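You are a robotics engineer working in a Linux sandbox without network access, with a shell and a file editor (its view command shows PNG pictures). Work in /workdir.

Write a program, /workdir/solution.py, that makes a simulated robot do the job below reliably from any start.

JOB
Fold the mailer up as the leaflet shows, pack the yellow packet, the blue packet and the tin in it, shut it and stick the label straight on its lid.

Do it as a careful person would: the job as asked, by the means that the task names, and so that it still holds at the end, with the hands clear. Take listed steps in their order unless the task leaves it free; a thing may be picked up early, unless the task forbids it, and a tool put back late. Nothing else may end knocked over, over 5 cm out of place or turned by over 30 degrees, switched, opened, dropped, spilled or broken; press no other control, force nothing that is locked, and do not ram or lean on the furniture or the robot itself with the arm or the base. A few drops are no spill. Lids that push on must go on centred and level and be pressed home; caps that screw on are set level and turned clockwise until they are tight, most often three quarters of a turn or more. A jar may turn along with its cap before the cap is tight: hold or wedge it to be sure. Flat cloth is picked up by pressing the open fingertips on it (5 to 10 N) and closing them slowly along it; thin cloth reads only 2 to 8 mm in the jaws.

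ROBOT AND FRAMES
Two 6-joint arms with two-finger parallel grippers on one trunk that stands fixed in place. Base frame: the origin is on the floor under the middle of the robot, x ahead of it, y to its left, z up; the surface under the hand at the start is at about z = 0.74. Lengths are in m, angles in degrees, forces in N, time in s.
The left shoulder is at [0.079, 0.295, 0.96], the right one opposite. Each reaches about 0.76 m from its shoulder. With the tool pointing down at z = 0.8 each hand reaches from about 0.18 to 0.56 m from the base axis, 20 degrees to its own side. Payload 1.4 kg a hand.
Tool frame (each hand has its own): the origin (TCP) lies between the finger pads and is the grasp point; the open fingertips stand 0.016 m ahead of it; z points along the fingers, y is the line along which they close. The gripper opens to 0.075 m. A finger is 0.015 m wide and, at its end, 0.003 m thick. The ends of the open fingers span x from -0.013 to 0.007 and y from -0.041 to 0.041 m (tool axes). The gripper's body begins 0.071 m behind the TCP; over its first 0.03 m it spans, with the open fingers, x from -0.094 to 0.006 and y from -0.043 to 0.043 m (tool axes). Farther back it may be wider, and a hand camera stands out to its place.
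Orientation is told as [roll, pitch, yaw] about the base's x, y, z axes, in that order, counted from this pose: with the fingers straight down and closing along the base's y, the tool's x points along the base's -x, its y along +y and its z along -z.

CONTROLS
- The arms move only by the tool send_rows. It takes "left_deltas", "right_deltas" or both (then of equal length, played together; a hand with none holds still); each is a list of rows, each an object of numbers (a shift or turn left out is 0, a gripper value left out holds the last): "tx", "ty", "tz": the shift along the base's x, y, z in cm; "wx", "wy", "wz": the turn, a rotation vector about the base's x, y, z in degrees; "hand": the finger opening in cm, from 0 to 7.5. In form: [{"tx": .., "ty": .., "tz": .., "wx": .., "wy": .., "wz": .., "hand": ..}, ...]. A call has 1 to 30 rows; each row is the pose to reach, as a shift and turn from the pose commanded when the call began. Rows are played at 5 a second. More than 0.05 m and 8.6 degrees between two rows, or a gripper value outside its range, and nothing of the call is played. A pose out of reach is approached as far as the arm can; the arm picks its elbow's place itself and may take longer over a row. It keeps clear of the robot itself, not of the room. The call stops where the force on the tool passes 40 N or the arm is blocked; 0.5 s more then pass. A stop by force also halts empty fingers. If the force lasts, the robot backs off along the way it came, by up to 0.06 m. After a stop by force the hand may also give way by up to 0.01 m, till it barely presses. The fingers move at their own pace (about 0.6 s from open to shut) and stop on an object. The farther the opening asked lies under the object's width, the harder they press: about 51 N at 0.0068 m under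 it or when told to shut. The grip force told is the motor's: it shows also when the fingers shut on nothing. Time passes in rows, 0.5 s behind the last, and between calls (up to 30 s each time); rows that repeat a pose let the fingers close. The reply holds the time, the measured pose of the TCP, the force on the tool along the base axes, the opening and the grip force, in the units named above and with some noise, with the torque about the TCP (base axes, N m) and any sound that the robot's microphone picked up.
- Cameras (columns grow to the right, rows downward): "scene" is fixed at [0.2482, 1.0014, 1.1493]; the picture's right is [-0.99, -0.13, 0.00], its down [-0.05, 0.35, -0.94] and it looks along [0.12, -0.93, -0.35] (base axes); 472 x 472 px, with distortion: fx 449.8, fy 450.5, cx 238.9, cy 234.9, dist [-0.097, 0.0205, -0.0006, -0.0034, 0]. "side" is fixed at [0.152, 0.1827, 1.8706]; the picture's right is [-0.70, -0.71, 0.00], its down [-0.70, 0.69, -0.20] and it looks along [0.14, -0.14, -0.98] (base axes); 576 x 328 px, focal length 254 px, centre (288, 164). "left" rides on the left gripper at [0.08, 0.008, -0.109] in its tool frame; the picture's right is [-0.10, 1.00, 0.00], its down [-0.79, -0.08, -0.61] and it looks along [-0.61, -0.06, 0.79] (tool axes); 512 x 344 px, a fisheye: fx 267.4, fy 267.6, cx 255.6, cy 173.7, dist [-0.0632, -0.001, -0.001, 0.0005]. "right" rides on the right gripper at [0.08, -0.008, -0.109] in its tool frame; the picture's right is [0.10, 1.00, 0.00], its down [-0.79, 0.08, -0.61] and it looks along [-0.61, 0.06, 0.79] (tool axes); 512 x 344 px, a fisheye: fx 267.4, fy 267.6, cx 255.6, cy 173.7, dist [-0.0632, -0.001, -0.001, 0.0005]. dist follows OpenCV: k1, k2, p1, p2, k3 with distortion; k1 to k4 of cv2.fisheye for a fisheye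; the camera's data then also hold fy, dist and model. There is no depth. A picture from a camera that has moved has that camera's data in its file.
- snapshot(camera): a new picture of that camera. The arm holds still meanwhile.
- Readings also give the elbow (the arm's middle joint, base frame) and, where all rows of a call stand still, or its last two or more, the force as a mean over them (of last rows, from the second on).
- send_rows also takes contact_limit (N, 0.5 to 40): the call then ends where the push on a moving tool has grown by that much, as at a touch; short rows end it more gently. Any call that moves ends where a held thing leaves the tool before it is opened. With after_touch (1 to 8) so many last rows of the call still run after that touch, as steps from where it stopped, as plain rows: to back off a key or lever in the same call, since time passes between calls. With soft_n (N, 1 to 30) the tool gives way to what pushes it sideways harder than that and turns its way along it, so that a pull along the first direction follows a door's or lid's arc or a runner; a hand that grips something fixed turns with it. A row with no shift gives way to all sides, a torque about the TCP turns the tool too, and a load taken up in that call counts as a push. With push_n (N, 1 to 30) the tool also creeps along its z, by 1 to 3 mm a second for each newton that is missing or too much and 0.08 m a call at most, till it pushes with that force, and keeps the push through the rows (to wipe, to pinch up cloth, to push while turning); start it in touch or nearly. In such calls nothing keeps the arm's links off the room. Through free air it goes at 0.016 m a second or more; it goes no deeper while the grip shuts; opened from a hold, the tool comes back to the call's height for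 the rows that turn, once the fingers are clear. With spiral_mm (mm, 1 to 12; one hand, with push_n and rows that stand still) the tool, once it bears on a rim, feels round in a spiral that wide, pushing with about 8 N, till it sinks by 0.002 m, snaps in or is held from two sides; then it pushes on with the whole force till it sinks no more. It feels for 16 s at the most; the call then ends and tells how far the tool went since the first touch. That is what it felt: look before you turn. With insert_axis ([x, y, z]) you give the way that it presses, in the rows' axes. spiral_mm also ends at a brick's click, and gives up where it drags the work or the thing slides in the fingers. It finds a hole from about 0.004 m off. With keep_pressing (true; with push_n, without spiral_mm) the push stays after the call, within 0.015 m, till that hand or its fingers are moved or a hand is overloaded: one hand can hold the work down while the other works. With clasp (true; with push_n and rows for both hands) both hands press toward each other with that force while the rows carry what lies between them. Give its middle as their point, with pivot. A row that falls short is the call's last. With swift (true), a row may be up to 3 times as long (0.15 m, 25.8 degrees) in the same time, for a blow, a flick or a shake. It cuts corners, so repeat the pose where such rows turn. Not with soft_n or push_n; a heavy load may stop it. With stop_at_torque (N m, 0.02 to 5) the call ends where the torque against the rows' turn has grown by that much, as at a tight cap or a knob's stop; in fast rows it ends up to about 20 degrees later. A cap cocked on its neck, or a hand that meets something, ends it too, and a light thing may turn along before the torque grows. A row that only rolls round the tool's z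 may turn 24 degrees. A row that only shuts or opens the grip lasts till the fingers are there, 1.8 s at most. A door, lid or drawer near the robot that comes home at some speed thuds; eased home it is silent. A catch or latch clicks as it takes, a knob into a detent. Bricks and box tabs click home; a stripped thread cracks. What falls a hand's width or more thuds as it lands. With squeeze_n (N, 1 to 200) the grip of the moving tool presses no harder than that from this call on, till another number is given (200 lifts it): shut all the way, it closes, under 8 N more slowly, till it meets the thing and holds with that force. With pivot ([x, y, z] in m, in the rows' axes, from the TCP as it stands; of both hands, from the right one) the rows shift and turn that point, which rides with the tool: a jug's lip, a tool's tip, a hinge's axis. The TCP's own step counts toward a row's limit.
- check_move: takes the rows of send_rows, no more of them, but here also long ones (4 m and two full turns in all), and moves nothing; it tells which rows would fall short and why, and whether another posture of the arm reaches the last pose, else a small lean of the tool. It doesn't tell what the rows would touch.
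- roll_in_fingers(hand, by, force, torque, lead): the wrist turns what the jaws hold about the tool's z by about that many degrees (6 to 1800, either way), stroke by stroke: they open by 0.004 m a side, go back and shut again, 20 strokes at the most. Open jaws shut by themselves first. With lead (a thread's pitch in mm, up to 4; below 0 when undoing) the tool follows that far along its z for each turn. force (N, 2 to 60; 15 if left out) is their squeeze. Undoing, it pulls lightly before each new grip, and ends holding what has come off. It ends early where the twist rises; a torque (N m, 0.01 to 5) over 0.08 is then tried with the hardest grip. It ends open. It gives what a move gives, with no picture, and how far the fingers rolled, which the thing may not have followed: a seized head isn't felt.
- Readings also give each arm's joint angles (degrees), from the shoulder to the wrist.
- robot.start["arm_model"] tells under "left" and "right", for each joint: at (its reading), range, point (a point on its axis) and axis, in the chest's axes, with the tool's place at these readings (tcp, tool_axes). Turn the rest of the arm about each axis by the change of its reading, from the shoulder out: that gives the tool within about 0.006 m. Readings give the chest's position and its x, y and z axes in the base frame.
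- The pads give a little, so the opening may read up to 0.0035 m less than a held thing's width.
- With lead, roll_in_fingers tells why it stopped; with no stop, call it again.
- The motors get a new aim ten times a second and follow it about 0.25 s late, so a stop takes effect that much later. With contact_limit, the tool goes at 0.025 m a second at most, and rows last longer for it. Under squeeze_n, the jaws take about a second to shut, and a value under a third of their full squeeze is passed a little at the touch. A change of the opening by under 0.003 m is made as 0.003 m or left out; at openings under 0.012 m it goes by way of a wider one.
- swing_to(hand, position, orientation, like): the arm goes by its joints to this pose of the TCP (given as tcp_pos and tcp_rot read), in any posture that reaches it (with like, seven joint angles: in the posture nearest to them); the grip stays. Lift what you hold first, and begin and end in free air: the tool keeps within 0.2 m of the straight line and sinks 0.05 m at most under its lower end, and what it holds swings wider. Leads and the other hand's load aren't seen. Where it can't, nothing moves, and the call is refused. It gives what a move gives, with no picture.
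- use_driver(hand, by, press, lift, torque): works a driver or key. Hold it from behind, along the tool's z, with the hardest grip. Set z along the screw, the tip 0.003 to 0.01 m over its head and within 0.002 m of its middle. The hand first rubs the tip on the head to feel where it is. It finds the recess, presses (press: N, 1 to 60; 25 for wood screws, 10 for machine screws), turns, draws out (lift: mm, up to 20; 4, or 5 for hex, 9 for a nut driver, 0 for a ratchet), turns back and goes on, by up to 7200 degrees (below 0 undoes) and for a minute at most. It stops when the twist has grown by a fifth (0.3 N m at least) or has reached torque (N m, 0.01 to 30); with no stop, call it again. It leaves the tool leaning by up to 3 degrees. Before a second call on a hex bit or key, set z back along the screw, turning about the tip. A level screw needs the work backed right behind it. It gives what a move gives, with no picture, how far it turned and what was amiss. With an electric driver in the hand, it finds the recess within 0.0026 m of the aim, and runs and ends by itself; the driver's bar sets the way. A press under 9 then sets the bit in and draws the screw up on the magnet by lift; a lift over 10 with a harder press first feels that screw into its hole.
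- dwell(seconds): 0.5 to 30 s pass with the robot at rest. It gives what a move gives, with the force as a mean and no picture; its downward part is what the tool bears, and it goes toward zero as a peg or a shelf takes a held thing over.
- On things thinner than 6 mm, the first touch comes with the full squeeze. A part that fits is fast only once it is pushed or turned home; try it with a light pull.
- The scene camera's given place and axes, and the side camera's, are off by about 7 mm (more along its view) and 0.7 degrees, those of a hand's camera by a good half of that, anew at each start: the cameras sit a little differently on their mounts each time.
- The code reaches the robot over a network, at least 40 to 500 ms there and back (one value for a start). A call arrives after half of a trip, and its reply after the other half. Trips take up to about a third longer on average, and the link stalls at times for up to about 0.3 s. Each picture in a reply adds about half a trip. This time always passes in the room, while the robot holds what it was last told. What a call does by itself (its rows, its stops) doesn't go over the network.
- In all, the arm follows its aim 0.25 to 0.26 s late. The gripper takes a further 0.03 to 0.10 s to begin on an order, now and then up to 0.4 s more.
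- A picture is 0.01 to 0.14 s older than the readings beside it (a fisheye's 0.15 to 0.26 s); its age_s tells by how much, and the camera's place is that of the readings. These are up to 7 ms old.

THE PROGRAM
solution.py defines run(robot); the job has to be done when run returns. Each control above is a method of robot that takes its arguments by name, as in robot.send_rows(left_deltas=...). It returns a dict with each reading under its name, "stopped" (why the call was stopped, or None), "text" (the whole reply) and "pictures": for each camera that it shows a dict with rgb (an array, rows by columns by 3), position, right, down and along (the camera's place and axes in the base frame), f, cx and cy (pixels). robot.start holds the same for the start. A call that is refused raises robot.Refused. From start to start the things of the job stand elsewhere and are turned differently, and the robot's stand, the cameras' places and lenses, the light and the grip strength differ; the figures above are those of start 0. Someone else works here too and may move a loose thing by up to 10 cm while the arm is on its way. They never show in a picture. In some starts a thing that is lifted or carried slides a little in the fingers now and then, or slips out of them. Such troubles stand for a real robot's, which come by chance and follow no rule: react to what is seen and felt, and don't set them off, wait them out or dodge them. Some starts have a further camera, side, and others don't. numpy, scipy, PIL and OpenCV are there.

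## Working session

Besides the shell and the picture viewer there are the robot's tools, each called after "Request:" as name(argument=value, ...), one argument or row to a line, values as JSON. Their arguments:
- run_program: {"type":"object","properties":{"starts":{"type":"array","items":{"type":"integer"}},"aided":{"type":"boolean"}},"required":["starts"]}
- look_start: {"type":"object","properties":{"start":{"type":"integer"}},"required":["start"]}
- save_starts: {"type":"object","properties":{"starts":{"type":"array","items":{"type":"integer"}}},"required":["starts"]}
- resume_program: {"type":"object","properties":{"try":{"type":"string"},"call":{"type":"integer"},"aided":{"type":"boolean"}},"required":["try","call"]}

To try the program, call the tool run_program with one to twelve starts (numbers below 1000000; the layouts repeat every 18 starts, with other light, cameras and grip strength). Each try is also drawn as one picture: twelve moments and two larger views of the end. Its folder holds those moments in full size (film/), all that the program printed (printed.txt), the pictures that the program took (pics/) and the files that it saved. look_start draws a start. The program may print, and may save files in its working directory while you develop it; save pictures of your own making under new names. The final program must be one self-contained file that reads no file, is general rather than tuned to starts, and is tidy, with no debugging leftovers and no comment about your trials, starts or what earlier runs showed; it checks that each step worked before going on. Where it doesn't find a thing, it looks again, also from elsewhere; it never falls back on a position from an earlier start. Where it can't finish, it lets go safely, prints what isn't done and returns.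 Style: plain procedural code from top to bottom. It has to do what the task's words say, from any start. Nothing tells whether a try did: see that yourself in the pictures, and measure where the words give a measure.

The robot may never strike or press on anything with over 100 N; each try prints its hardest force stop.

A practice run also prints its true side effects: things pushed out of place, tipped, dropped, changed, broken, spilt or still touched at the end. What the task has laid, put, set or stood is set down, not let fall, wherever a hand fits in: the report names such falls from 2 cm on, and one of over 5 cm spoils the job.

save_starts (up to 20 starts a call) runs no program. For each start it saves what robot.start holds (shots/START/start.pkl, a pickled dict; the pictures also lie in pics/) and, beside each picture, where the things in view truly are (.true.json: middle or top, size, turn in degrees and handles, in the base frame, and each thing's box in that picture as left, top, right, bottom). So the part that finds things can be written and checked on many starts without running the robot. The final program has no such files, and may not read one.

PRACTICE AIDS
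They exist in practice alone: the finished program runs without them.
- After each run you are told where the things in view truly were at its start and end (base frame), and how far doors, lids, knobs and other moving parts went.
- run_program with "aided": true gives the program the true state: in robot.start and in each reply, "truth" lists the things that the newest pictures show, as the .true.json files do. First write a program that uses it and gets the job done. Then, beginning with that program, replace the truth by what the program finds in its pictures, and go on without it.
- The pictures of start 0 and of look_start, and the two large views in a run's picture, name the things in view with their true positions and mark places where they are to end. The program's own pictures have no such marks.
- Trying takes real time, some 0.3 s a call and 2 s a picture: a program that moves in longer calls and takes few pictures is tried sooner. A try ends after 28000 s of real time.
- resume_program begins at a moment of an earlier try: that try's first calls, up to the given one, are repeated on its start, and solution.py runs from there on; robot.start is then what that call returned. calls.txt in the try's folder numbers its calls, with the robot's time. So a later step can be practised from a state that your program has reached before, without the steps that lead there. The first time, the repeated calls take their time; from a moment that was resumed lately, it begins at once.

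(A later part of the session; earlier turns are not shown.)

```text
truly, at the start (base frame, m): mailer middle [0.535, 0.04, 0.741], turned 66.0 degrees; packet middle [0.366, 0.504, 0.748], turned 88.0 degrees; mailer inside top [0.531, 0.042, 0.743], turned 66.0 degrees; packet middle [0.497, 0.53, 0.748], turned 57.0 degrees; tin middle [0.667, 0.393, 0.748], turned 80.0 degrees; label middle [0.531, -0.322, 0.815], turned -107.0 degrees; mailer left lid wing middle [0.328, 0.016, 0.741], turned to 0.0 degrees (shut 90.0, open 0.0); mailer left back ear middle [0.408, -0.025, 0.741], turned to 0.0 degrees (shut 90.0, open 0.0); mailer lid middle [0.371, 0.114, 0.741], turned to -0.0 degrees (shut 90.0, open 0.0); mailer right lid wing middle [0.415, 0.21, 0.741], turned to 0.0 degrees (shut 90.0, open 0.0); mailer tuck flap middle [0.293, 0.148, 0.741], turned to -0.0 degrees (shut 90.0, open 0.0); mailer left wall top middle [0.466, -0.113, 0.741], turned to 0.0 degrees (shut 90.0, open 0.0); mailer left inner wall middle [0.45, -0.148, 0.741], turned to 0.0 degrees (shut 90.0, open 0.0); mailer left outer wall middle [0.483, -0.076, 0.741], turned to -0.0 degrees (shut 90.0, open 0.0); mailer back wall middle [0.452, 0.077, 0.741], turned to -0.0 degrees (shut 90.0, open 0.0); mailer right back ear middle [0.499, 0.178, 0.741], turned to 0.0 degrees (shut 90.0, open 0.0)
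truly, at the end (base frame, m): mailer middle [0.434, -0.066, 0.741], turned -84.0 degrees; packet middle [0.433, -0.066, 0.751], turned -85.0 degrees; mailer inside top [0.438, -0.066, 0.743], turned -84.0 degrees; packet middle [0.432, -0.067, 0.767], turned -85.0 degrees; tin middle [0.432, -0.065, 0.783], turned -85.0 degrees; label middle [0.435, -0.082, 0.814], turned -84.0 degrees; mailer right wall top middle [0.443, -0.154, 0.815], turned to 89.7 degrees (shut 90.0, open 0.0); label feeder middle [0.568, -0.333, 0.777], turned -107.0 degrees; mailer right front ear middle [0.413, -0.157, 0.777], turned to 89.5 degrees (shut 90.0, open 0.0); mailer right outer wall middle [0.443, -0.157, 0.778], turned to 89.6 degrees (shut 90.0, open 0.0); mailer right inner wall middle [0.442, -0.15, 0.779], turned to 89.7 degrees (shut 90.0, open 0.0); mailer right lid wing middle [0.444, -0.142, 0.785], turned to 96.1 degrees (shut 90.0, open 0.0); mailer right back ear middle [0.472, -0.151, 0.776], turned to 89.5 degrees (shut 90.0, open 0.0); mailer front wall middle [0.38, -0.072, 0.778], turned to 89.3 degrees (shut 90.0, open 0.0); mailer tuck flap middle [0.383, -0.072, 0.777], turned to 88.2 degrees (shut 90.0, open 0.0); mailer lid middle [0.434, -0.066, 0.812], turned to 91.5 degrees (shut 90.0, open 0.0)
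truly, parts that move: mailer left lid wing turns from 90 (shut) to 0 (open) degrees: 0 at the start, -0.7 to 161.2 on the way, 92.7 at the end; mailer left back ear turns from 90 (shut) to 0 (open) degrees: 0 at the start, -6 to 163.7 on the way, 89.5 at the end; mailer lid turns from 90 (shut) to 0 (open) degrees: -0 at the start, -50.7 to 91.5 on the way, 91.5 at the end; mailer right lid wing turns from 90 (shut) to 0 (open) degrees: 0 at the start, 0 to 167.9 on the way, 96.1 at the end; mailer tuck flap turns from 90 (shut) to 0 (open) degrees: -0 at the start, -0 to 138.2 on the way, 88.2 at the end; mailer left wall top turns from 90 (shut) to 0 (open) degrees: 0 at the start, 0 to 99.3 on the way, 88.5 at the end; mailer left inner wall turns from 90 (shut) to 0 (open) degrees: 0 at the start, 0 to 105.4 on the way, 90.9 at the end; mailer left outer wall turns from 90 (shut) to 0 (open) degrees: -0 at the start, -0.2 to 90.4 on the way, 89.6 at the end
['The mailer is folded, packed, shut and labelled.'] t 1115.5

start 288: the program ran to its end; ended at 1018 s after 644 calls; force stops 0; side effects: none; picture: runs/094_start288/film.png
truly, at the start (base frame, m): mailer middle [0.37, -0.064, 0.741], turned -26.0 degrees; packet middle [0.37, 0.46, 0.748], turned -127.0 degrees; mailer inside top [0.372, -0.061, 0.743], turned -26.0 degrees; packet middle [0.317, 0.224, 0.748], turned 11.0 degrees; tin middle [0.525, 0.387, 0.748], turned 108.0 degrees; label middle [0.346, -0.384, 0.815], turned -119.0 degrees; mailer left front ear middle [0.231, -0.095, 0.741], turned to -0.0 degrees (shut 90.0, open 0.0); mailer left lid wing middle [0.354, 0.143, 0.741], turned to 0.0 degrees (shut 90.0, open 0.0); mailer left outer wall middle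 [0.256, -0.008, 0.741], turned to -0.0 degrees (shut 90.0, open 0.0); mailer front wall middle [0.331, -0.145, 0.741], turned to 0.0 degrees (shut 90.0, open 0.0); mailer left back ear middle [0.31, 0.065, 0.741], turned to 0.0 degrees (shut 90.0, open 0.0); mailer left wall top middle [0.22, 0.009, 0.741], turned to -0.0 degrees (shut 90.0, open 0.0); mailer left inner wall middle [0.185, 0.027, 0.741], turned to -0.0 degrees (shut 90.0, open 0.0); mailer lid middle [0.45, 0.097, 0.741], turned to -0.0 degrees (shut 90.0, open 0.0); mailer back wall middle [0.41, 0.017, 0.741], turned to -0.0 degrees (shut 90.0, open 0.0); mailer right front ear middle [0.431, -0.194, 0.741], turned to -0.0 degrees (shut 90.0, open 0.0)
truly, at the end (base frame, m): mailer middle [0.451, -0.052, 0.741], turned -80.0 degrees; packet middle [0.445, -0.053, 0.751], turned 103.0 degrees; packet middle [0.443, -0.053, 0.767], turned -77.0 degrees; tin middle [0.443, -0.053, 0.783], turned -77.0 degrees; label middle [0.453, -0.07, 0.814], turned -80.0 degrees; label feeder middle [0.379, -0.402, 0.777], turned -119.0 degrees; mailer right wall top middle [0.466, -0.139, 0.815], turned to 88.9 degrees (shut 90.0, open 0.0); mailer right outer wall middle [0.467, -0.142, 0.778], turned to 89.6 degrees (shut 90.0, open 0.0); mailer right inner wall middle [0.466, -0.135, 0.779], turned to 90.6 degrees (shut 90.0, open 0.0); mailer right lid wing middle [0.467, -0.128, 0.785], turned to 95.3 degrees (shut 90.0, open 0.0); mailer right back ear middle [0.495, -0.133, 0.776], turned to 89.5 degrees (shut 90.0, open 0.0); mailer front wall middle [0.397, -0.062, 0.778], turned to 89.3 degrees (shut 90.0, open 0.0); mailer tuck flap middle [0.4, -0.061, 0.777], turned to 88.2 degrees (shut 90.0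, open 0.0); mailer lid middle [0.451, -0.052, 0.812], turned to 91.5 degrees (shut 90.0, open 0.0); mailer left wall top middle [0.435, 0.034, 0.815], turned to 87.9 degrees (shut 90.0, open 0.0)
truly, parts that move: mailer left front ear turns from 90 (shut) to 0 (open) degrees: -0 at the start, -13.7 to 165.7 on the way, 89.5 at the end; mailer left lid wing turns from 90 (shut) to 0 (open) degrees: 0 at the start, -0.6 to 154 on the way, 89.2 at the end; mailer left outer wall turns from 90 (shut) to 0 (open) degrees: -0 at the start, -0.1 to 90.4 on the way, 89.6 at the end; mailer front wall turns from 90 (shut) to 0 (open) degrees: 0 at the start, 0 to 141.8 on the way, 89.3 at the end; mailer left back ear turns from 90 (shut) to 0 (open) degrees: 0 at the start, -9.1 to 165.5 on the way, 89.5 at the end; mailer left wall top turns from 90 (shut) to 0 (open) degrees: -0 at the start, -0 to 99.1 on the way, 87.9 at the end; mailer left inner wall turns from 90 (shut) to 0 (open) degrees: -0 at the start, -0 to 111 on the way, 91.5 at the end; mailer lid turns from 90 (shut) to 0 (open) degrees: -0 at the start, -50.7 to 91.5 on the way, 91.5 at the end
['The mailer is folded, packed, shut and labelled.'] t 1017.8

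start 289: the program ran to its end; ended at 1021 s after 619 calls; force stops 0; side effects: none; picture: runs/094_start289/film.png
truly, at the start (base frame, m): mailer middle [0.428, -0.019, 0.741], turned 129.0 degrees; packet middle [0.575, 0.229, 0.748], turned 47.0 degrees; mailer inside top [0.425, -0.021, 0.743], turned 129.0 degrees; packet middle [0.498, 0.407, 0.748], turned -64.0 degrees; tin middle [0.38, 0.412, 0.748], turned 82.0 degrees; label middle [0.472, -0.419, 0.815], turned -124.0 degrees; label feeder middle [0.503, -0.44, 0.777], turned -124.0 degrees; mailer right inner wall middle [0.297, 0.141, 0.741], turned to 0.0 degrees (shut 90.0, open 0.0); mailer right wall top middle [0.321, 0.111, 0.741], turned to 0.0 degrees (shut 90.0, open 0.0); mailer right outer wall middle [0.347, 0.08, 0.741], turned to -0.0 degrees (shut 90.0, open 0.0); mailer right front ear middle [0.426, 0.124, 0.741], turned to -0.0 degrees (shut 90.0, open 0.0); mailer right back ear middle [0.288, 0.011, 0.741], turned to 0.0 degrees (shut 90.0, open 0.0); mailer left lid wing middle [0.357, -0.214, 0.741], turned to 0.0 degrees (shut 90.0, open 0.0); mailer right lid wing middle [0.222, -0.05, 0.741], turned to 0.0 degrees (shut 90.0, open 0.0); mailer front wall middle [0.497, 0.039, 0.741], turned to 0.0 degrees (shut 90.0, open 0.0); mailer back wall middle [0.358, -0.076, 0.741], turned to -0.0 degrees (shut 90.0, open 0.0)
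truly, at the end (base frame, m): mailer middle [0.432, -0.053, 0.741], turned -82.0 degrees; packet middle [0.427, -0.049, 0.751], turned -80.0 degrees; mailer inside top [0.436, -0.053, 0.743], turned -82.0 degrees; packet middle [0.428, -0.052, 0.767], turned -80.0 degrees; tin middle [0.426, -0.052, 0.783], turned -80.0 degrees; label middle [0.435, -0.068, 0.814], turned -83.0 degrees; label feeder middle [0.503, -0.44, 0.777], turned -124.0 degrees; mailer right wall top middle [0.444, -0.14, 0.815], turned to 88.7 degrees (shut 90.0, open 0.0); mailer right front ear middle [0.414, -0.144, 0.777], turned to 89.5 degrees (shut 90.0, open 0.0); mailer right outer wall middle [0.444, -0.144, 0.778], turned to 89.6 degrees (shut 90.0, open 0.0); mailer right inner wall middle [0.443, -0.136, 0.779], turned to 90.8 degrees (shut 90.0, open 0.0); mailer right lid wing middle [0.445, -0.131, 0.785], turned to 91.4 degrees (shut 90.0, open 0.0); mailer right back ear middle [0.473, -0.136, 0.776], turned to 89.5 degrees (shut 90.0, open 0.0); mailer front wall middle [0.378, -0.061, 0.778], turned to 89.3 degrees (shut 90.0, open 0.0); mailer tuck flap middle [0.381, -0.06, 0.777], turned to 88.2 degrees (shut 90.0, open 0.0); mailer lid middle [0.432, -0.053, 0.812], turned to 91.5 degrees (shut 90.0, open 0.0)
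truly, parts that move: mailer right inner wall turns from 90 (shut) to 0 (open) degrees: 0 at the start, 0 to 109.8 on the way, 90.8 at the end; mailer right wall top turns from 90 (shut) to 0 (open) degrees: 0 at the start, 0 to 93.8 on the way, 88.7 at the end; mailer right outer wall turns from 90 (shut) to 0 (open) degrees: -0 at the start, -0.2 to 90.4 on the way, 89.6 at the end; mailer right front ear turns from 90 (shut) to 0 (open) degrees: -0 at the start, -10.4 to 166.5 on the way, 89.5 at the end; mailer right back ear turns from 90 (shut) to 0 (open) degrees: 0 at the start, -8.6 to 159.8 on the way, 89.5 at the end; mailer left lid wing turns from 90 (shut) to 0 (open) degrees: 0 at the start, -0.9 to 164.8 on the way, 94.2 at the end; mailer right lid wing turns from 90 (shut) to 0 (open) degrees: 0 at the start, 0 to 166.9 on the way, 91.4 at the end; mailer front wall turns from 90 (shut) to 0 (open) degrees: 0 at the start, 0 to 141.5 on the way, 89.3 at the end
['The mailer is folded, packed, shut and labelled.'] t 1021.0

start 292: the program ran to its end; ended at 1348 s after 662 calls; force stops 1, the hardest at 40 N; side effects: none; picture: runs/094_start292/film.png
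truly, at the start (base frame, m): mailer middle [0.357, -0.085, 0.741], turned -80.0 degrees; packet middle [0.362, 0.326, 0.748], turned -72.0 degrees; mailer inside top [0.361, -0.085, 0.743], turned -80.0 degrees; packet middle [0.589, 0.208, 0.748], turned -60.0 degrees; tin middle [0.663, 0.329, 0.748], turned -164.0 degrees; label middle [0.454, -0.413, 0.815], turned -76.0 degrees; mailer front wall middle [0.269, -0.101, 0.741], turned to -0.0 degrees (shut 90.0, open 0.0); mailer right front ear middle [0.289, -0.211, 0.741], turned to -0.0 degrees (shut 90.0, open 0.0); mailer right outer wall middle [0.379, -0.211, 0.741], turned to -0.0 degrees (shut 90.0, open 0.0); mailer back wall middle [0.447, -0.07, 0.741], turned to -0.0 degrees (shut 90.0, open 0.0); mailer left front ear middle [0.25, 0.009, 0.741], turned to -0.0 degrees (shut 90.0, open 0.0); mailer left outer wall middle [0.335, 0.04, 0.741], turned to -0.0 degrees (shut 90.0, open 0.0); mailer right wall top middle [0.386, -0.25, 0.741], turned to 0.0 degrees (shut 90.0, open 0.0); mailer right back ear middle [0.464, -0.18, 0.741], turned to 0.0 degrees (shut 90.0, open 0.0); mailer left back ear middle [0.426, 0.04, 0.741], turned to 0.0 degrees (shut 90.0, open 0.0); mailer left wall top middle [0.328, 0.079, 0.741], turned to 0.0 degrees (shut 90.0, open 0.0)
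truly, at the end (base frame, m): mailer middle [0.463, -0.053, 0.741], turned -74.0 degrees; packet middle [0.461, -0.053, 0.751], turned -73.0 degrees; mailer inside top [0.466, -0.051, 0.743], turned -74.0 degrees; packet middle [0.461, -0.055, 0.767], turned -73.0 degrees; tin middle [0.46, -0.054, 0.783], turned 109.0 degrees; label middle [0.467, -0.066, 0.814], turned -74.0 degrees; label feeder middle [0.49, -0.403, 0.777], turned -75.0 degrees; mailer right front ear middle [0.458, -0.145, 0.777], turned to 89.5 degrees (shut 90.0, open 0.0); mailer right wall top middle [0.487, -0.137, 0.814], turned to 91.7 degrees (shut 90.0, open 0.0); mailer right outer wall middle [0.488, -0.14, 0.778], turned to 89.6 degrees (shut 90.0, open 0.0); mailer right inner wall middle [0.486, -0.133, 0.778], turned to 87.7 degrees (shut 90.0, open 0.0); mailer right lid wing middle [0.486, -0.124, 0.785], turned to 98.8 degrees (shut 90.0, open 0.0); mailer right back ear middle [0.515, -0.128, 0.776], turned to 89.5 degrees (shut 90.0, open 0.0); mailer front wall middle [0.41, -0.068, 0.778], turned to 89.3 degrees (shut 90.0, open 0.0); mailer tuck flap middle [0.413, -0.067, 0.777], turned to 88.2 degrees (shut 90.0, open 0.0); mailer lid middle [0.463, -0.053, 0.812], turned to 91.5 degrees (shut 90.0, open 0.0)
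truly, parts that move: mailer front wall turns from 90 (shut) to 0 (open) degrees: -0 at the start, -0 to 142.2 on the way, 89.3 at the end; mailer right front ear turns from 90 (shut) to 0 (open) degrees: -0 at the start, -12.1 to 166.1 on the way, 89.5 at the end; mailer right outer wall turns from 90 (shut) to 0 (open) degrees: -0 at the start, -0.2 to 90.5 on the way, 89.6 at the end; mailer back wall turns from 90 (shut) to 0 (open) degrees: -0 at the start, -0.1 to 140.4 on the way, 91 at the end; mailer left front ear turns from 90 (shut) to 0 (open) degrees: -0 at the start, -12.1 to 166 on the way, 89.5 at the end; mailer left outer wall turns from 90 (shut) to 0 (open) degrees: -0 at the start, -0.1 to 90.4 on the way, 89.6 at the end; mailer right wall top turns from 90 (shut) to 0 (open) degrees: 0 at the start, 0 to 96.3 on the way, 91.7 at the end; mailer right back ear turns from 90 (shut) to 0 (open) degrees: 0 at the start, -8.6 to 165.1 on the way, 89.5 at the end
['The mailer is folded, packed, shut and labelled.'] t 1346.0

start 293: the program ran to its end; ended at 973 s after 596 calls; force stops 1, the hardest at 40 N; side effects: none; picture: runs/094_start293/film.png
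truly, at the start (base frame, m): mailer middle [0.397, -0.002, 0.741], turned 6.0 degrees; packet middle [0.563, 0.312, 0.748], turned 127.0 degrees; mailer inside top [0.397, 0.002, 0.743], turned 6.0 degrees; packet middle [0.331, 0.41, 0.748], turned 55.0 degrees; tin middle [0.487, 0.504, 0.748], turned 121.0 degrees; label middle [0.266, -0.317, 0.815], turned -97.0 degrees; label feeder middle [0.304, -0.322, 0.777], turned -97.0 degrees; mailer tuck flap middle [0.369, 0.261, 0.741], turned to -0.0 degrees (shut 90.0, open 0.0); mailer left lid wing middle [0.272, 0.164, 0.741], turned to 0.0 degrees (shut 90.0, open 0.0); mailer lid middle [0.378, 0.176, 0.741], turned to -0.0 degrees (shut 90.0, open 0.0); mailer left back ear middle [0.277, 0.074, 0.741], turned to 0.0 degrees (shut 90.0, open 0.0); mailer back wall middle [0.388, 0.088, 0.741], turned to -0.0 degrees (shut 90.0, open 0.0); mailer right lid wing middle [0.484, 0.187, 0.741], turned to 0.0 degrees (shut 90.0, open 0.0); mailer right back ear middle [0.499, 0.098, 0.741], turned to 0.0 degrees (shut 90.0, open 0.0); mailer left front ear middle [0.296, -0.103, 0.741], turned to -0.0 degrees (shut 90.0, open 0.0); mailer left outer wall middle [0.27, -0.016, 0.741], turned to -0.0 degrees (shut 90.0, open 0.0)
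truly, at the end (base frame, m): mailer middle [0.456, -0.058, 0.741], turned -81.0 degrees; packet middle [0.452, -0.057, 0.751], turned 101.0 degrees; mailer inside top [0.46, -0.057, 0.743], turned -81.0 degrees; packet middle [0.452, -0.055, 0.767], turned -79.0 degrees; tin middle [0.448, -0.055, 0.783], turned -79.0 degrees; label middle [0.46, -0.072, 0.814], turned -81.0 degrees; label feeder middle [0.304, -0.322, 0.777], turned -97.0 degrees; mailer right wall top middle [0.47, -0.144, 0.815], turned to 89.2 degrees (shut 90.0, open 0.0); mailer right front ear middle [0.44, -0.149, 0.777], turned to 89.5 degrees (shut 90.0, open 0.0); mailer right outer wall middle [0.471, -0.148, 0.778], turned to 89.6 degrees (shut 90.0, open 0.0); mailer right inner wall middle [0.47, -0.141, 0.779], turned to 90.3 degrees (shut 90.0, open 0.0); mailer right lid wing middle [0.471, -0.133, 0.785], turned to 96.6 degrees (shut 90.0, open 0.0); mailer right back ear middle [0.499, -0.139, 0.776], turned to 89.5 degrees (shut 90.0, open 0.0); mailer front wall middle [0.402, -0.067, 0.778], turned to 89.3 degrees (shut 90.0, open 0.0); mailer tuck flap middle [0.405, -0.066, 0.777], turned to 88.2 degrees (shut 90.0, open 0.0); mailer lid middle [0.456, -0.058, 0.812], turned to 91.5 degrees (shut 90.0, open 0.0)
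truly, parts that move: mailer tuck flap turns from 90 (shut) to 0 (open) degrees: -0 at the start, -0 to 139.9 on the way, 88.2 at the end; mailer left lid wing turns from 90 (shut) to 0 (open) degrees: 0 at the start, -0.5 to 159.7 on the way, 91 at the end; mailer lid turns from 90 (shut) to 0 (open) degrees: -0 at the start, -50.2 to 91.5 on the way, 91.5 at the end; mailer left back ear turns from 90 (shut) to 0 (open) degrees: 0 at the start, -8.4 to 164.1 on the way, 89.5 at the end; mailer back wall turns from 90 (shut) to 0 (open) degrees: -0 at the start, -0 to 140.3 on the way, 91 at the end; mailer right lid wing turns from 90 (shut) to 0 (open) degrees: 0 at the start, 0 to 169.8 on the way, 96.6 at the end; mailer right back ear turns from 90 (shut) to 0 (open) degrees: 0 at the start, -8.4 to 165.2 on the way, 89.5 at the end; mailer left front ear turns from 90 (shut) to 0 (open) degrees: -0 at the start, -12.4 to 165.8 on the way, 89.5 at the end
['The mailer is folded, packed, shut and labelled.'] t 973.0

start 295: the program ran to its end; ended at 1097 s after 653 calls; force stops 0; side effects: none; picture: runs/094_start295/film.png
truly, at the start (base frame, m): mailer middle [0.32, 0.102, 0.741], turned -121.0 degrees; packet middle [0.285, 0.443, 0.748], turned 44.0 degrees; mailer inside top [0.324, 0.1, 0.743], turned -121.0 degrees; packet middle [0.414, 0.452, 0.748], turned -63.0 degrees; tin middle [0.599, 0.262, 0.748], turned -149.0 degrees; label middle [0.261, -0.335, 0.815], turned -97.0 degrees; mailer right outer wall middle [0.255, -0.007, 0.741], turned to -0.0 degrees (shut 90.0, open 0.0); mailer right wall top middle [0.234, -0.042, 0.741], turned to 0.0 degrees (shut 90.0, open 0.0); mailer right back ear middle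 [0.339, -0.039, 0.741], turned to 0.0 degrees (shut 90.0, open 0.0); mailer right front ear middle [0.187, 0.052, 0.741], turned to -0.0 degrees (shut 90.0, open 0.0); mailer right inner wall middle [0.214, -0.075, 0.741], turned to 0.0 degrees (shut 90.0, open 0.0); mailer back wall middle [0.398, 0.055, 0.741], turned to -0.0 degrees (shut 90.0, open 0.0); mailer front wall middle [0.243, 0.148, 0.741], turned to -0.0 degrees (shut 90.0, open 0.0); mailer right lid wing middle [0.419, -0.081, 0.741], turned to 0.0 degrees (shut 90.0, open 0.0); mailer left front ear middle [0.301, 0.243, 0.741], turned to -0.0 degrees (shut 90.0, open 0.0); mailer lid middle [0.474, 0.01, 0.741], turned to -0.0 degrees (shut 90.0, open 0.0)
truly, at the end (base frame, m): mailer middle [0.449, -0.05, 0.741], turned -82.0 degrees; packet middle [0.443, -0.049, 0.751], turned -81.0 degrees; packet middle [0.442, -0.05, 0.767], turned 99.0 degrees; tin middle [0.443, -0.045, 0.783], turned 99.0 degrees; label middle [0.455, -0.062, 0.814], turned -82.0 degrees; label feeder middle [0.298, -0.34, 0.777], turned -97.0 degrees; mailer right wall top middle [0.461, -0.137, 0.815], turned to 89.0 degrees (shut 90.0, open 0.0); mailer right front ear middle [0.431, -0.141, 0.777], turned to 89.5 degrees (shut 90.0, open 0.0); mailer right outer wall middle [0.462, -0.14, 0.778], turned to 89.6 degrees (shut 90.0, open 0.0); mailer right inner wall middle [0.461, -0.133, 0.779], turned to 90.4 degrees (shut 90.0, open 0.0); mailer right lid wing middle [0.462, -0.126, 0.785], turned to 95.7 degrees (shut 90.0, open 0.0); mailer front wall middle [0.395, -0.058, 0.778], turned to 89.3 degrees (shut 90.0, open 0.0); mailer tuck flap middle [0.398, -0.057, 0.777], turned to 88.2 degrees (shut 90.0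, open 0.0); mailer lid middle [0.449, -0.05, 0.812], turned to 91.5 degrees (shut 90.0, open 0.0)
truly, parts that move: mailer right outer wall turns from 90 (shut) to 0 (open) degrees: -0 at the start, -0.2 to 90.4 on the way, 89.6 at the end; mailer right wall top turns from 90 (shut) to 0 (open) degrees: 0 at the start, 0 to 94.8 on the way, 89 at the end; mailer right back ear turns from 90 (shut) to 0 (open) degrees: 0 at the start, -8.8 to 166.4 on the way, 89.5 at the end; mailer right front ear turns from 90 (shut) to 0 (open) degrees: -0 at the start, -12.5 to 166.4 on the way, 89.5 at the end; mailer right inner wall turns from 90 (shut) to 0 (open) degrees: 0 at the start, 0 to 112.5 on the way, 90.4 at the end; mailer back wall turns from 90 (shut) to 0 (open) degrees: -0 at the start, -0.1 to 140.5 on the way, 91 at the end; mailer front wall turns from 90 (shut) to 0 (open) degrees: -0 at the start, -0 to 141.7 on the way, 89.3 at the end; mailer right lid wing turns from 90 (shut) to 0 (open) degrees: 0 at the start, 0 to 167.3 on the way, 95.7 at the end
['The mailer is folded, packed, shut and labelled.'] t 1096.4

start 297: the program ran to its end; ended at 1138 s after 699 calls; force stops 0; side effects: none; picture: runs/094_start297/film.png
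truly, at the start (base frame, m): mailer middle [0.433, 0.127, 0.741], turned 149.0 degrees; packet middle [0.364, 0.468, 0.748], turned 77.0 degrees; mailer inside top [0.431, 0.124, 0.743], turned 149.0 degrees; packet middle [0.577, 0.328, 0.748], turned 157.0 degrees; tin middle [0.524, 0.553, 0.748], turned 32.0 degrees; label middle [0.372, -0.199, 0.815], turned -118.0 degrees; mailer right front ear middle [0.383, 0.261, 0.741], turned to -0.0 degrees (shut 90.0, open 0.0); label feeder middle [0.406, -0.217, 0.777], turned -118.0 degrees; mailer right inner wall middle [0.256, 0.233, 0.741], turned to -0.0 degrees (shut 90.0, open 0.0); mailer right wall top middle [0.289, 0.213, 0.741], turned to -0.0 degrees (shut 90.0, open 0.0); mailer right outer wall middle [0.324, 0.193, 0.741], turned to -0.0 degrees (shut 90.0, open 0.0); mailer front wall middle [0.479, 0.204, 0.741], turned to -0.0 degrees (shut 90.0, open 0.0); mailer right back ear middle [0.292, 0.108, 0.741], turned to -0.0 degrees (shut 90.0, open 0.0); mailer tuck flap middle [0.297, -0.1, 0.741], turned to -0.0 degrees (shut 90.0, open 0.0); mailer left lid wing middle [0.432, -0.081, 0.741], turned to 0.0 degrees (shut 90.0, open 0.0); mailer back wall middle [0.386, 0.049, 0.741], turned to -0.0 degrees (shut 90.0, open 0.0)
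truly, at the end (base frame, m): mailer middle [0.419, -0.002, 0.741], turned -82.0 degrees; packet middle [0.415, 0.004, 0.751], turned -82.0 degrees; mailer inside top [0.423, -0.001, 0.743], turned -82.0 degrees; packet middle [0.414, 0.005, 0.767], turned 97.0 degrees; tin middle [0.416, 0.005, 0.783], turned -84.0 degrees; label middle [0.418, -0.018, 0.814], turned -83.0 degrees; label feeder middle [0.406, -0.217, 0.777], turned -118.0 degrees; mailer left wall top middle [0.407, 0.085, 0.815], turned to 88.8 degrees (shut 90.0, open 0.0); mailer left outer wall middle [0.407, 0.088, 0.778], turned to 89.6 degrees (shut 90.0, open 0.0); mailer left front ear middle [0.377, 0.081, 0.777], turned to 89.5 degrees (shut 90.0, open 0.0); mailer right wall top middle [0.43, -0.089, 0.815], turned to 89.1 degrees (shut 90.0, open 0.0); mailer left inner wall middle [0.408, 0.081, 0.779], turned to 90.6 degrees (shut 90.0, open 0.0); mailer right front ear middle [0.4, -0.093, 0.777], turned to 89.5 degrees (shut 90.0, open 0.0); mailer left lid wing middle [0.41, 0.076, 0.785], turned to 91.6 degrees (shut 90.0, open 0.0); mailer left back ear middle [0.436, 0.089, 0.776], turned to 89.5 degrees (shut 90.0, open 0.0); mailer right outer wall middle [0.431, -0.092, 0.778], turned to 89.6 degrees (shut 90.0, open 0.0)
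truly, parts that move: mailer right front ear turns from 90 (shut) to 0 (open) degrees: -0 at the start, -9.1 to 165.9 on the way, 89.5 at the end; mailer right inner wall turns from 90 (shut) to 0 (open) degrees: -0 at the start, -0 to 109.9 on the way, 90.3 at the end; mailer right wall top turns from 90 (shut) to 0 (open) degrees: -0 at the start, -0 to 91.5 on the way, 89.1 at the end; mailer right outer wall turns from 90 (shut) to 0 (open) degrees: -0 at the start, -0.1 to 90.4 on the way, 89.6 at the end; mailer front wall turns from 90 (shut) to 0 (open) degrees: -0 at the start, -0.1 to 140.4 on the way, 89.3 at the end; mailer right back ear turns from 90 (shut) to 0 (open) degrees: -0 at the start, -10 to 162.4 on the way, 89.5 at the end; mailer tuck flap turns from 90 (shut) to 0 (open) degrees: -0 at the start, -0 to 139.8 on the way, 88.2 at the end; mailer left lid wing turns from 90 (shut) to 0 (open) degrees: 0 at the start, -0.6 to 160.2 on the way, 91.6 at the end
['The mailer is folded, packed, shut and labelled.'] t 1137.8

start 298: the program ran to its end; ended at 1110 s after 621 calls; force stops 0; side effects: none; picture: runs/094_start298/film.png
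truly, at the start (base frame, m): mailer middle [0.318, 0.043, 0.741], turned -89.0 degrees; packet middle [0.545, 0.334, 0.748], turned -162.0 degrees; mailer inside top [0.322, 0.043, 0.743], turned -89.0 degrees; packet middle [0.431, 0.455, 0.748], turned -149.0 degrees; tin middle [0.568, 0.235, 0.748], turned 177.0 degrees; label middle [0.268, -0.288, 0.815], turned -102.0 degrees; mailer right front ear middle [0.23, -0.07, 0.741], turned to -0.0 degrees (shut 90.0, open 0.0); mailer right outer wall middle [0.32, -0.085, 0.741], turned to -0.0 degrees (shut 90.0, open 0.0); mailer front wall middle [0.228, 0.041, 0.741], turned to -0.0 degrees (shut 90.0, open 0.0); mailer right wall top middle [0.32, -0.125, 0.741], turned to 0.0 degrees (shut 90.0, open 0.0); mailer right inner wall middle [0.321, -0.164, 0.741], turned to 0.0 degrees (shut 90.0, open 0.0); mailer left inner wall middle [0.315, 0.249, 0.741], turned to 0.0 degrees (shut 90.0, open 0.0); mailer right back ear middle [0.409, -0.067, 0.741], turned to 0.0 degrees (shut 90.0, open 0.0); mailer left wall top middle [0.315, 0.21, 0.741], turned to 0.0 degrees (shut 90.0, open 0.0); mailer left outer wall middle [0.316, 0.17, 0.741], turned to -0.0 degrees (shut 90.0, open 0.0); mailer back wall middle [0.408, 0.044, 0.741], turned to -0.0 degrees (shut 90.0, open 0.0)
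truly, at the end (base frame, m): mailer middle [0.428, -0.072, 0.741], turned -84.0 degrees; packet middle [0.426, -0.071, 0.751], turned 97.0 degrees; packet middle [0.424, -0.072, 0.767], turned 97.0 degrees; tin middle [0.423, -0.071, 0.783], turned 98.0 degrees; label middle [0.431, -0.089, 0.814], turned -84.0 degrees; label feeder middle [0.305, -0.296, 0.777], turned -102.0 degrees; mailer right wall top middle [0.438, -0.16, 0.815], turned to 88.8 degrees (shut 90.0, open 0.0); mailer right front ear middle [0.407, -0.163, 0.777], turned to 89.5 degrees (shut 90.0, open 0.0); mailer right outer wall middle [0.438, -0.163, 0.778], turned to 89.6 degrees (shut 90.0, open 0.0); mailer right inner wall middle [0.437, -0.156, 0.779], turned to 90.6 degrees (shut 90.0, open 0.0); mailer right lid wing middle [0.438, -0.148, 0.785], turned to 96.4 degrees (shut 90.0, open 0.0); mailer front wall middle [0.374, -0.078, 0.778], turned to 89.3 degrees (shut 90.0, open 0.0); mailer tuck flap middle [0.377, -0.078, 0.777], turned to 88.2 degrees (shut 90.0, open 0.0); mailer lid middle [0.428, -0.072, 0.812], turned to 91.5 degrees (shut 90.0, open 0.0); mailer left wall top middle [0.418, 0.015, 0.815], turned to 88.4 degrees (shut 90.0, open 0.0)
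truly, parts that move: mailer right front ear turns from 90 (shut) to 0 (open) degrees: -0 at the start, -12.6 to 166.3 on the way, 89.5 at the end; mailer right outer wall turns from 90 (shut) to 0 (open) degrees: -0 at the start, -0.1 to 90.4 on the way, 89.6 at the end; mailer front wall turns from 90 (shut) to 0 (open) degrees: -0 at the start, -0 to 141.6 on the way, 89.3 at the end; mailer right wall top turns from 90 (shut) to 0 (open) degrees: 0 at the start, 0 to 94.5 on the way, 88.8 at the end; mailer right inner wall turns from 90 (shut) to 0 (open) degrees: 0 at the start, 0 to 108.9 on the way, 90.6 at the end; mailer left inner wall turns from 90 (shut) to 0 (open) degrees: 0 at the start, 0 to 107.4 on the way, 91 at the end; mailer right back ear turns from 90 (shut) to 0 (open) degrees: 0 at the start, -10.3 to 161.4 on the way, 89.5 at the end; mailer left wall top turns from 90 (shut) to 0 (open) degrees: 0 at the start, 0 to 99.2 on the way, 88.4 at the end
['The mailer is folded, packed, shut and labelled.'] t 1108.8

start 299: the program ran to its end; ended at 195 s after 83 calls; force stops 0; side effects: none; picture: runs/094_start299/film.png
truly, at the start (base frame, m): mailer middle [0.533, -0.013, 0.741], turned 61.0 degrees; packet middle [0.494, 0.351, 0.748], turned 68.0 degrees; mailer inside top [0.53, -0.011, 0.743], turned 61.0 degrees; packet middle [0.715, 0.333, 0.748], turned 73.0 degrees; tin middle [0.676, 0.488, 0.748], turned 86.0 degrees; label middle [0.467, -0.322, 0.815], turned -115.0 degrees; mailer left lid wing middle [0.325, -0.019, 0.741], turned to 0.0 degrees (shut 90.0, open 0.0); mailer right lid wing middle [0.429, 0.167, 0.741], turned to 0.0 degrees (shut 90.0, open 0.0); mailer tuck flap middle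 [0.302, 0.116, 0.741], turned to -0.0 degrees (shut 90.0, open 0.0); mailer left back ear middle [0.401, -0.067, 0.741], turned to 0.0 degrees (shut 90.0, open 0.0); mailer lid middle [0.377, 0.075, 0.741], turned to -0.0 degrees (shut 90.0, open 0.0); mailer right back ear middle [0.51, 0.128, 0.741], turned to 0.0 degrees (shut 90.0, open 0.0); mailer back wall middle [0.454, 0.031, 0.741], turned to -0.0 degrees (shut 90.0, open 0.0); mailer left wall top middle [0.452, -0.159, 0.741], turned to 0.0 degrees (shut 90.0, open 0.0); mailer left outer wall middle [0.471, -0.124, 0.741], turned to -0.0 degrees (shut 90.0, open 0.0); mailer left inner wall middle [0.433, -0.193, 0.741], turned to 0.0 degrees (shut 90.0, open 0.0)
truly, at the end (base frame, m): mailer middle [0.533, -0.013, 0.741], turned 61.0 degrees; packet middle [0.388, 0.53, 0.748], turned 75.0 degrees; mailer inside top [0.53, -0.011, 0.743], turned 61.0 degrees; packet middle [0.715, 0.333, 0.748], turned 73.0 degrees; tin middle [0.746, 0.557, 0.748], turned 89.0 degrees; label middle [0.467, -0.322, 0.815], turned -115.0 degrees; label feeder middle [0.502, -0.338, 0.777], turned -115.0 degrees; mailer left inner wall middle [0.433, -0.193, 0.741], turned to 0.0 degrees (shut 90.0, open 0.0); mailer right lid wing middle [0.429, 0.167, 0.741], turned to 0.0 degrees (shut 90.0, open 0.0); mailer tuck flap middle [0.302, 0.116, 0.741], turned to -0.0 degrees (shut 90.0, open 0.0); mailer left wall top middle [0.452, -0.159, 0.741], turned to 0.0 degrees (shut 90.0, open 0.0)
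truly, parts that move: mailer left lid wing turns from 90 (shut) to 0 (open) degrees: 0 at the start, 0 to 0 on the way, 0 at the end; mailer right lid wing turns from 90 (shut) to 0 (open) degrees: 0 at the start, 0 to 0 on the way, 0 at the end; mailer tuck flap turns from 90 (shut) to 0 (open) degrees: -0 at the start, -0 to -0 on the way, -0 at the end; mailer left back ear turns from 90 (shut) to 0 (open) degrees: 0 at the start, 0 to 0 on the way, 0 at the end; mailer lid turns from 90 (shut) to 0 (open) degrees: -0 at the start, -0 to -0 on the way, -0 at the end; mailer right back ear turns from 90 (shut) to 0 (open) degrees: 0 at the start, 0 to 0 on the way, 0 at the end; mailer back wall turns from 90 (shut) to 0 (open) degrees: -0 at the start, -0 to -0 on the way, -0 at the end; mailer left wall top turns from 90 (shut) to 0 (open) degrees: 0 at the start, 0 to 0 on the way, 0 at the end
["Stopped because a thing to be packed lies out of reach. Not done: making room, turning the blank, the front and back walls, turning the mailer, the side walls, packing, the lid's flaps, shutting, the label."] t 195.1
```

```bash
cd /workdir
tail -22 runs/094_start299/log.txt | cut -c1-170; for s in 284 285 286 287 288 289 292 293 295 297 298; do echo "== $s $(grep 'DBG way (' runs/094_start$s/log.txt | cut -c10-22)"; grep "^L3" runs/094_start$s/log.txt | sed 's/L3 //; s/near/n/; s/far/f/; s/box/B/; s/lab/L/' | tr '\n' '|'; echo; done
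```

```text
see blue packet [ 0.713  0.34  72.897] err 2,8,-0.4
see yellow packet [ 0.501  0.36  68.629] err 7,2,0.4
see blue packet [ 0.718  0.344 73.301] err 7,5,0.0
see tin [ 0.679  0.497 85.601] err 6,2,-0.7
CK set_out 52
see yellow packet [ 0.499  0.36  67.751] err 6,3,-0.5
see blue packet [ 0.715  0.342 73.301] err 4,8,0.0
picked l t147 304,216,3 e -1,2,-2 F -0,0,0 w44.5  |533 -13 741 61 t0
#DBG slide yellow packet 497 [-61.  59.]
set l t156 408,399,3 e -3,3,-2 F -0,-0,3 w44.5  |533 -13 741 61 t0
see yellow packet [ 0.389  0.539 75.203] err 6,6,-0.1
see blue packet [ 0.706  0.346 72.646] err 6,17,-0.6
#DBG hook tin 32
see blue packet [ 0.718  0.344 72.897] err 7,5,-0.4
see tin [ 0.681  0.499 85.764] err 8,1,-0.5
#DBG way 0.9449758186345415 50 2.5
see blue packet [ 0.719  0.343 72.35 ] err 6,4,-0.9
see tin [ 0.751  0.569 87.797] err 8,-1,-1.5
#DBG hook tin 32
see blue packet [ 0.718  0.347 72.553] err 9,6,-0.7
see tin [ 0.751  0.574 88.781] err 13,-0,-0.5
Stopped because a thing to be packed lies out of reach. Not done: making room, turning the blank, the front and back walls, turning the mailer, the side walls, packing, t
== 284 (1, 0, 64) 12
laid w0 n -21,11 f -21,11 B 0 L 7,88|opened w30 n -22,10 f 8,10 B -3 L 12,89|down w44 n -22,11 f 22,8 B -3 L 14,89|down w30 n -21,3 f 9,0 B -3 L 14,88|peeled w75 n -57,4 f 17,0 B 6 L -1,74|lifted w75 n -67,39 f 8,38 B 5 L -0,74|
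== 285 (1, 0, 64) 12
laid w0 n -21,9 f -21,9 B 0 L 6,89|opened w30 n -22,9 f 8,9 B -1 L 11,90|down w44 n -21,10 f 24,6 B -1 L 13,88|down w30 n -22,1 f 8,-1 B -1 L 12,88|peeled w75 n -57,3 f 18,-1 B 8 L -2,74|lifted w75 n -67,37 f 8,37 B 8 L -2,74|
== 286 (1, 0, 64) 12
laid w0 n -23,9 f -23,10 B 0 L 5,90|opened w30 n -22,10 f 8,10 B -2 L 21,92|down w45 n -23,9 f 22,5 B -2 L 24,83|down w30 n -23,1 f 7,-2 B -1 L 23,82|peeled w75 n -59,3 f 16,-2 B 9 L 21,76|lifted w75 n -67,40 f 7,39 B 9 L 21,76|
== 287 (1, 0, 64) 12
laid w0 n -21,10 f -21,11 B 0 L 7,89|opened w30 n -23,8 f 7,8 B -7 L 14,88|down w44 n -22,8 f 22,5 B -6 L 14,90|down w30 n -21,1 f 9,-1 B -6 L 15,100|peeled w75 n -57,3 f 18,-1 B 4 L -1,74|lifted w75 n -66,37 f 8,37 B 4 L -1,74|
== 288 (1, 0, 64) 12
laid w0 n -23,10 f -22,10 B 0 L 6,89|opened w30 n -22,10 f 8,10 B -3 L 12,90|down w44 n -23,11 f 21,6 B -3 L 13,90|down w30 n -23,2 f 7,-1 B -3 L 13,88|peeled w74 n -58,3 f 16,-1 B 7 L -1,74|lifted w74 n -69,39 f 6,39 B 7 L -1,74|
== 289 (1, 0, 64) 12
laid w0 n -21,11 f -21,11 B 0 L 8,88|opened w30 n -23,9 f 8,9 B -2 L 13,89|down w44 n -22,10 f 22,6 B -2 L 14,89|down w30 n -23,2 f 7,-1 B -2 L 14,88|peeled w72 n -56,3 f 16,-1 B 7 L 1,74|lifted w75 n -67,39 f 8,39 B 7 L 1,74|
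== 292 (-1, 0, 64) 1
laid w0 n -21,10 f -21,10 B 0 L 8,87|opened w30 n -22,10 f 8,10 B -0 L 12,91|down w44 n -22,9 f 22,5 B -0 L 14,90|down w30 n -25,1 f 5,-2 B -0 L 12,88|peeled w72 n -57,3 f 16,-1 B 8 L 1,74|lifted w72 n -66,38 f 6,38 B 8 L 0,74|
== 293 (1, 0, 76) 9.
laid w0 n -21,11 f -21,12 B 0 L 9,87|opened w30 n -22,12 f 8,12 B 0 L 12,88|down w44 n -22,10 f 22,6 B 6 L 10,87|down w30 n -21,1 f 8,-1 B 6 L 10,87|peeled w75 n -56,2 f 19,-1 B 17 L 2,74|lifted w75 n -67,38 f 7,38 B 17 L 2,74|
== 295 (1, 0, 76) -0
laid w0 n -20,11 f -20,11 B 0 L 12,87|opened w30 n -21,10 f 9,10 B -2 L 16,89|down w44 n -22,11 f 22,6 B -2 L 17,89|down w30 n -20,1 f 9,-2 B -2 L 17,88|peeled w75 n -57,3 f 18,-1 B 7 L 4,74|lifted w75 n -67,39 f 8,38 B 7 L 4,74|
== 297 (1, 5, 64) 10
laid w0 n -21,9 f -21,9 B 0 L 5,90|opened w30 n -22,10 f 8,10 B -2 L 10,91|down w44 n -23,10 f 21,5 B -2 L 11,88|down w30 n -22,3 f 8,-0 B -2 L 11,88|peeled w75 n -56,4 f 19,-0 B 8 L -3,74|lifted w75 n -67,37 f 8,37 B 8 L -3,74|
== 298 (1, 0, 67) 11
laid w0 n -20,11 f -20,11 B 0 L 9,89|opened w30 n -22,10 f 8,10 B 0 L 12,91|down w44 n -21,12 f 23,8 B 0 L 13,91|down w30 n -25,2 f 5,-1 B 1 L 11,88|peeled w75 n -59,4 f 16,-1 B 11 L 1,74|lifted w75 n -66,39 f 9,39 B 11 L 1,74|
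```

```bash
cd /workdir; grep -E "DBG again|DBG stop|wide search|unchanged|anchored|inject" runs/094_start*/log.txt | sed 's/runs.094_start//; s/.log.txt//' | cut -c1-150; grep "DBG slide" runs/094_start28[56]/log.txt | sed 's/.*slide //' | tr '\n' '|'
```

```text
284:#DBG again the lid could not be tucked in ()
285:#DBG inject 42 0
285:#DBG again the yellow packet slipped out again and again ('yellow packet',)
285:#DBG inject -42 0
285:#DBG again the blue packet slipped out again and again ('blue packet',)
285:#DBG inject 30 1
285:#DBG again the tin slipped out again and again ('tin',)
288:#DBG unchanged? 0.9282608695652174 0.9304347826086956
288:#DBG again the front wall could not be raised ()
292:#DBG stop [] stopped in row 1 (right hand): the force on the tool passed its limit at 40 N (the readings are from after the stop); the commanded p
292:#DBG anchored left [0. 0. 0.]
292:#DBG anchored right [0. 0. 0.]
293:#DBG stop [] stopped in row 2 (right hand): the force on the tool passed its limit at 40 N (the readings are from after the stop); the commanded p
293:#DBG anchored left [0. 0. 0.]
293:#DBG anchored right [0. 0. 0.]
295:#DBG stop ['right'] row 2 (row 2: the arm would meet the robot's body; short by 0.006 m and 1.0 degrees)
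295:#DBG anchored right [0. 0. 0.]
295:#DBG stop ['right'] row 1 (row 1: the arm would meet the robot's body; short by 0.003 m and 0.0 degrees)
295:#DBG anchored right [0. 0. 0.]
295:#DBG stop ['right'] row 1 (row 1: the arm would meet the robot's body; short by 0.003 m and 0.0 degrees)
295:#DBG anchored right [0. 0. 0.]
blue packet 576 [-59.  48.]|tin 543 [-59.  61.]|yellow packet 659 [-61.  55.]|yellow packet 910 [-29.  95.]|yellow packet 863 [-65.  55.]|yellow packet 830 [-65.  53.]|yellow packet 549 [-40.  53.]|blue packet 527 [-86.   9.]|blue packet 814 [-65.  55.]|blue packet 750 [-65.  55.]|blue packet 535 [-57.  51.]|tin 684 [-39.  85.]|tin 684 [-39.  85.]|tin 635 [-65.  55.]|tin 650 [-65.  55.]|tin 633 [-59.  55.]|blue packet 677 [-61.  59.]|yellow packet 585 [-71.   1.]|yellow packet 640 [-63.  61.]|tin 612 [-59.  65.]|yellow packet 923 [-63.  63.]|yellow packet 906 [-63.  63.]|yellow packet 561 [-51.  61.]|blue packet 848 [-63.  63.]|blue packet 811 [-61.  61.]|blue packet 709 [-55.  51.]|tin 726 [-61.  65.]|tin 682 [-57.  63.]|tin 730 [-73.  65.]|
```

```bash
cd /workdir; for s in 292 293; do grep -B5 -A5 "DBG stop" runs/094_start$s/log.txt | cut -c1-170; echo; done; grep -B14 -A3 "DBG again" runs/094_start284/log.txt | cut -c1-150; grep -B2 -A1 -m1 "DBG stop" runs/094_start295/log.txt | cut -c1-150; grep "^CK" runs/094_start286/log.txt | tail -3; grep "^CK" runs/094_start299/log.txt; tail -8 runs/094_start299/calls.txt
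```

```text
LOC 23 t632 share 0.75 doubt 1.1 moved -3,3,1 err -1.5,5.0,0.6 t0 
eased t637 w8.7 90.3 70.8 109.3 X84.7 z2.8 F4,-6,4 e1,-5,8 |436 167 -80 t0
press 10 t639 w8.7 90.3 70.9 109.2 X84.7 z2.8 F4,-7,14 e1,-6,5 |436 167 -80 t0
press 18 t642 w8.7 90.3 71.0 109.1 X84.7 z2.8 F4,-6,20 e-0,-6,3 |436 167 -80 t0
!! stopped in row 1 (right hand): the force on the tool passed its limit at 40 N (the readings are from after the stop); the commanded pose is now the measured one
#DBG stop [] stopped in row 1 (right hand): the force on the tool passed its limit at 40 N (the readings are from after the stop); the commanded pose is now the measured 
#DBG anchored left [0. 0. 0.]
#DBG anchored right [0. 0. 0.]
press 18 t648 w19.9 89.3 77.4 93.6 X72.8 z3.2 F1,-3,20 e-2,-5,-2 |439 166 -80 t0
press 23 t650 w19.9 89.3 77.1 93.7 X72.6 z3.3 F1,-2,22 e-3,-5,-3 |439 166 -80 t0
off t653 w24.1 89.1 75.8 91.5 X68.2 z4.5 F-0,-0,0 e-1,1,4 |439 166 -80 t0

raised l t526 -81,-25,125 e 1,-1,0 F -2,2,0 w0.0 liw=6 lwt=7 lfe=93 |417 119 742 -87 t0
rolled l t535 -79,2,23 e 1,-10,-7 F 2,1,0 w29.7 liw=61 lwt=99 |417 119 742 -87 t0
LOC 25 t535 share 0.89 doubt 1.1 moved -1,3,1 err 3.2,4.6,0.2 t0 
CK lrolled 324
!! stopped in row 2 (right hand): the force on the tool passed its limit at 40 N (the readings are from after the stop); the commanded pose is now the measured one
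#DBG stop [] stopped in row 2 (right hand): the force on the tool passed its limit at 40 N (the readings are from after the stop); the commanded pose is now the measured 
#DBG anchored left [0. 0. 0.]
#DBG anchored right [0. 0. 0.]
pinched t541 w8.4 89.9 71.9 108.2 X84.7 z2.7 F0,-1,1 e-1,-3,-2 |418 119 -87 t0
LOC 26 t541 share 0.83 doubt 1.1 moved 7,1,-0 err 10.1,5.0,-0.2 t0 
eased t544 w9.3 89.9 78.2 102.0 X84.6 z2.0 F-1,-5,7 e-0,-4,3 |419 119 -88 t0

winged r t818 155,10,126 e 1,-0,0 F -1,-0,0 w0.0 rlw=96 tf=74 |429 91 741 -84 t0
LOC 38 t818 share 0.85 doubt 1.0 moved -1,1,1 err 0.1,-0.6,-0.2 t0 right wing 98(3)/96 lid 1(2)/0
front r t824 30,-55,52 e -0,-0,1 F 1,-0,1 w2.5 tf=74 |429 93 742 -85 t0
LOC 39 t828 share 0.78 doubt 1.0 moved -2,-5,2 err -0.2,-5.9,2.5 t0 lid -0(1)/0
wing l t843 -37,61,135 e -1,0,-1 F -1,-1,0 w0.0 llw=161 lid=-14 tf=74 |429 93 741 -84 t0
#DBG ahead -0.2
winged l t847 -154,10,127 e -0,0,1 F 1,-2,-1 w0.0 llw=92 rlw=96 |429 93 741 -84 t0
LOC 40 t847 share 0.90 doubt 0.9 moved -0,3,-2 err -0.4,-2.9,-0.0 t0 left wing 95(5)/92 lid -4(1)/nan
LOC 41 t851 share 0.90 doubt 1.0 moved 2,1,0 err 1.1,-1.9,0.2 t0 lid -4(1)/nan
CK fold_flaps 521
over l t858 -9,33,152 e 1,-9,3 F -0,-1,2 w67.6 tf=114 lid=8 llw=92 rlw=96 |432 93 741 -83 t0
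shut 5 l t859 -12,14,143 e -2,-9,-7 F 0,3,1 w62.3 tf=115 llw=92 rlw=96 |422 93 742 -83 t0
shut 22 l t860 -6,5,146 e 4,-0,1 F 0,3,2 w62.3 tf=115 lid=4 llw=92 rlw=96 |416 93 746 -84 t3
LOC 42 t864 share 0.90 doubt 1.5 moved -3,-15,-0 err -1.8,-0.2,-0.2 t0 lid 2(2)/-0 tuck 73(2)/74
#DBG again the lid could not be tucked in ()
over l t870 -10,25,152 e 0,-9,2 F -0,-2,2 w65.1 tf=114 lid=7 llw=92 rlw=96 |412 91 741 -84 t0
shut 5 l t871 -10,12,146 e -0,-10,-3 F 1,2,2 w52.4 tf=111 lid=16 llw=92 rlw=96 |418 92 741 -85 t0
shut 22 l t872 -11,2,143 e -1,-3,-2 F 1,3,2 w44.3 tf=113 lid=22 llw=92 rlw=96 |412 93 741 -84 t0
LOC 5 t269 share 0.92 doubt 1.0 moved -1,0,-0 err -0.9,1.1,0.3 t0 
!! right hand out of reach, approached as far as the arm can: row 2 (row 2: the arm would meet the robot's body; short by 0.006 m and 1.0 degrees)
#DBG stop ['right'] row 2 (row 2: the arm would meet the robot's body; short by 0.006 m and 1.0 degrees)
#DBG anchored right [0. 0. 0.]
CK shut 549
CK pushed 560
CK label_mailer 629
CK calibrate 45
CK set_out 52
76 184.8 s send_rows
77 184.8 s snapshot
78 186.2 s send_rows
79 187.6 s send_rows
80 190.8 s send_rows
81 191.9 s send_rows
82 193.3 s send_rows
83 195.1 s send_rows
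```

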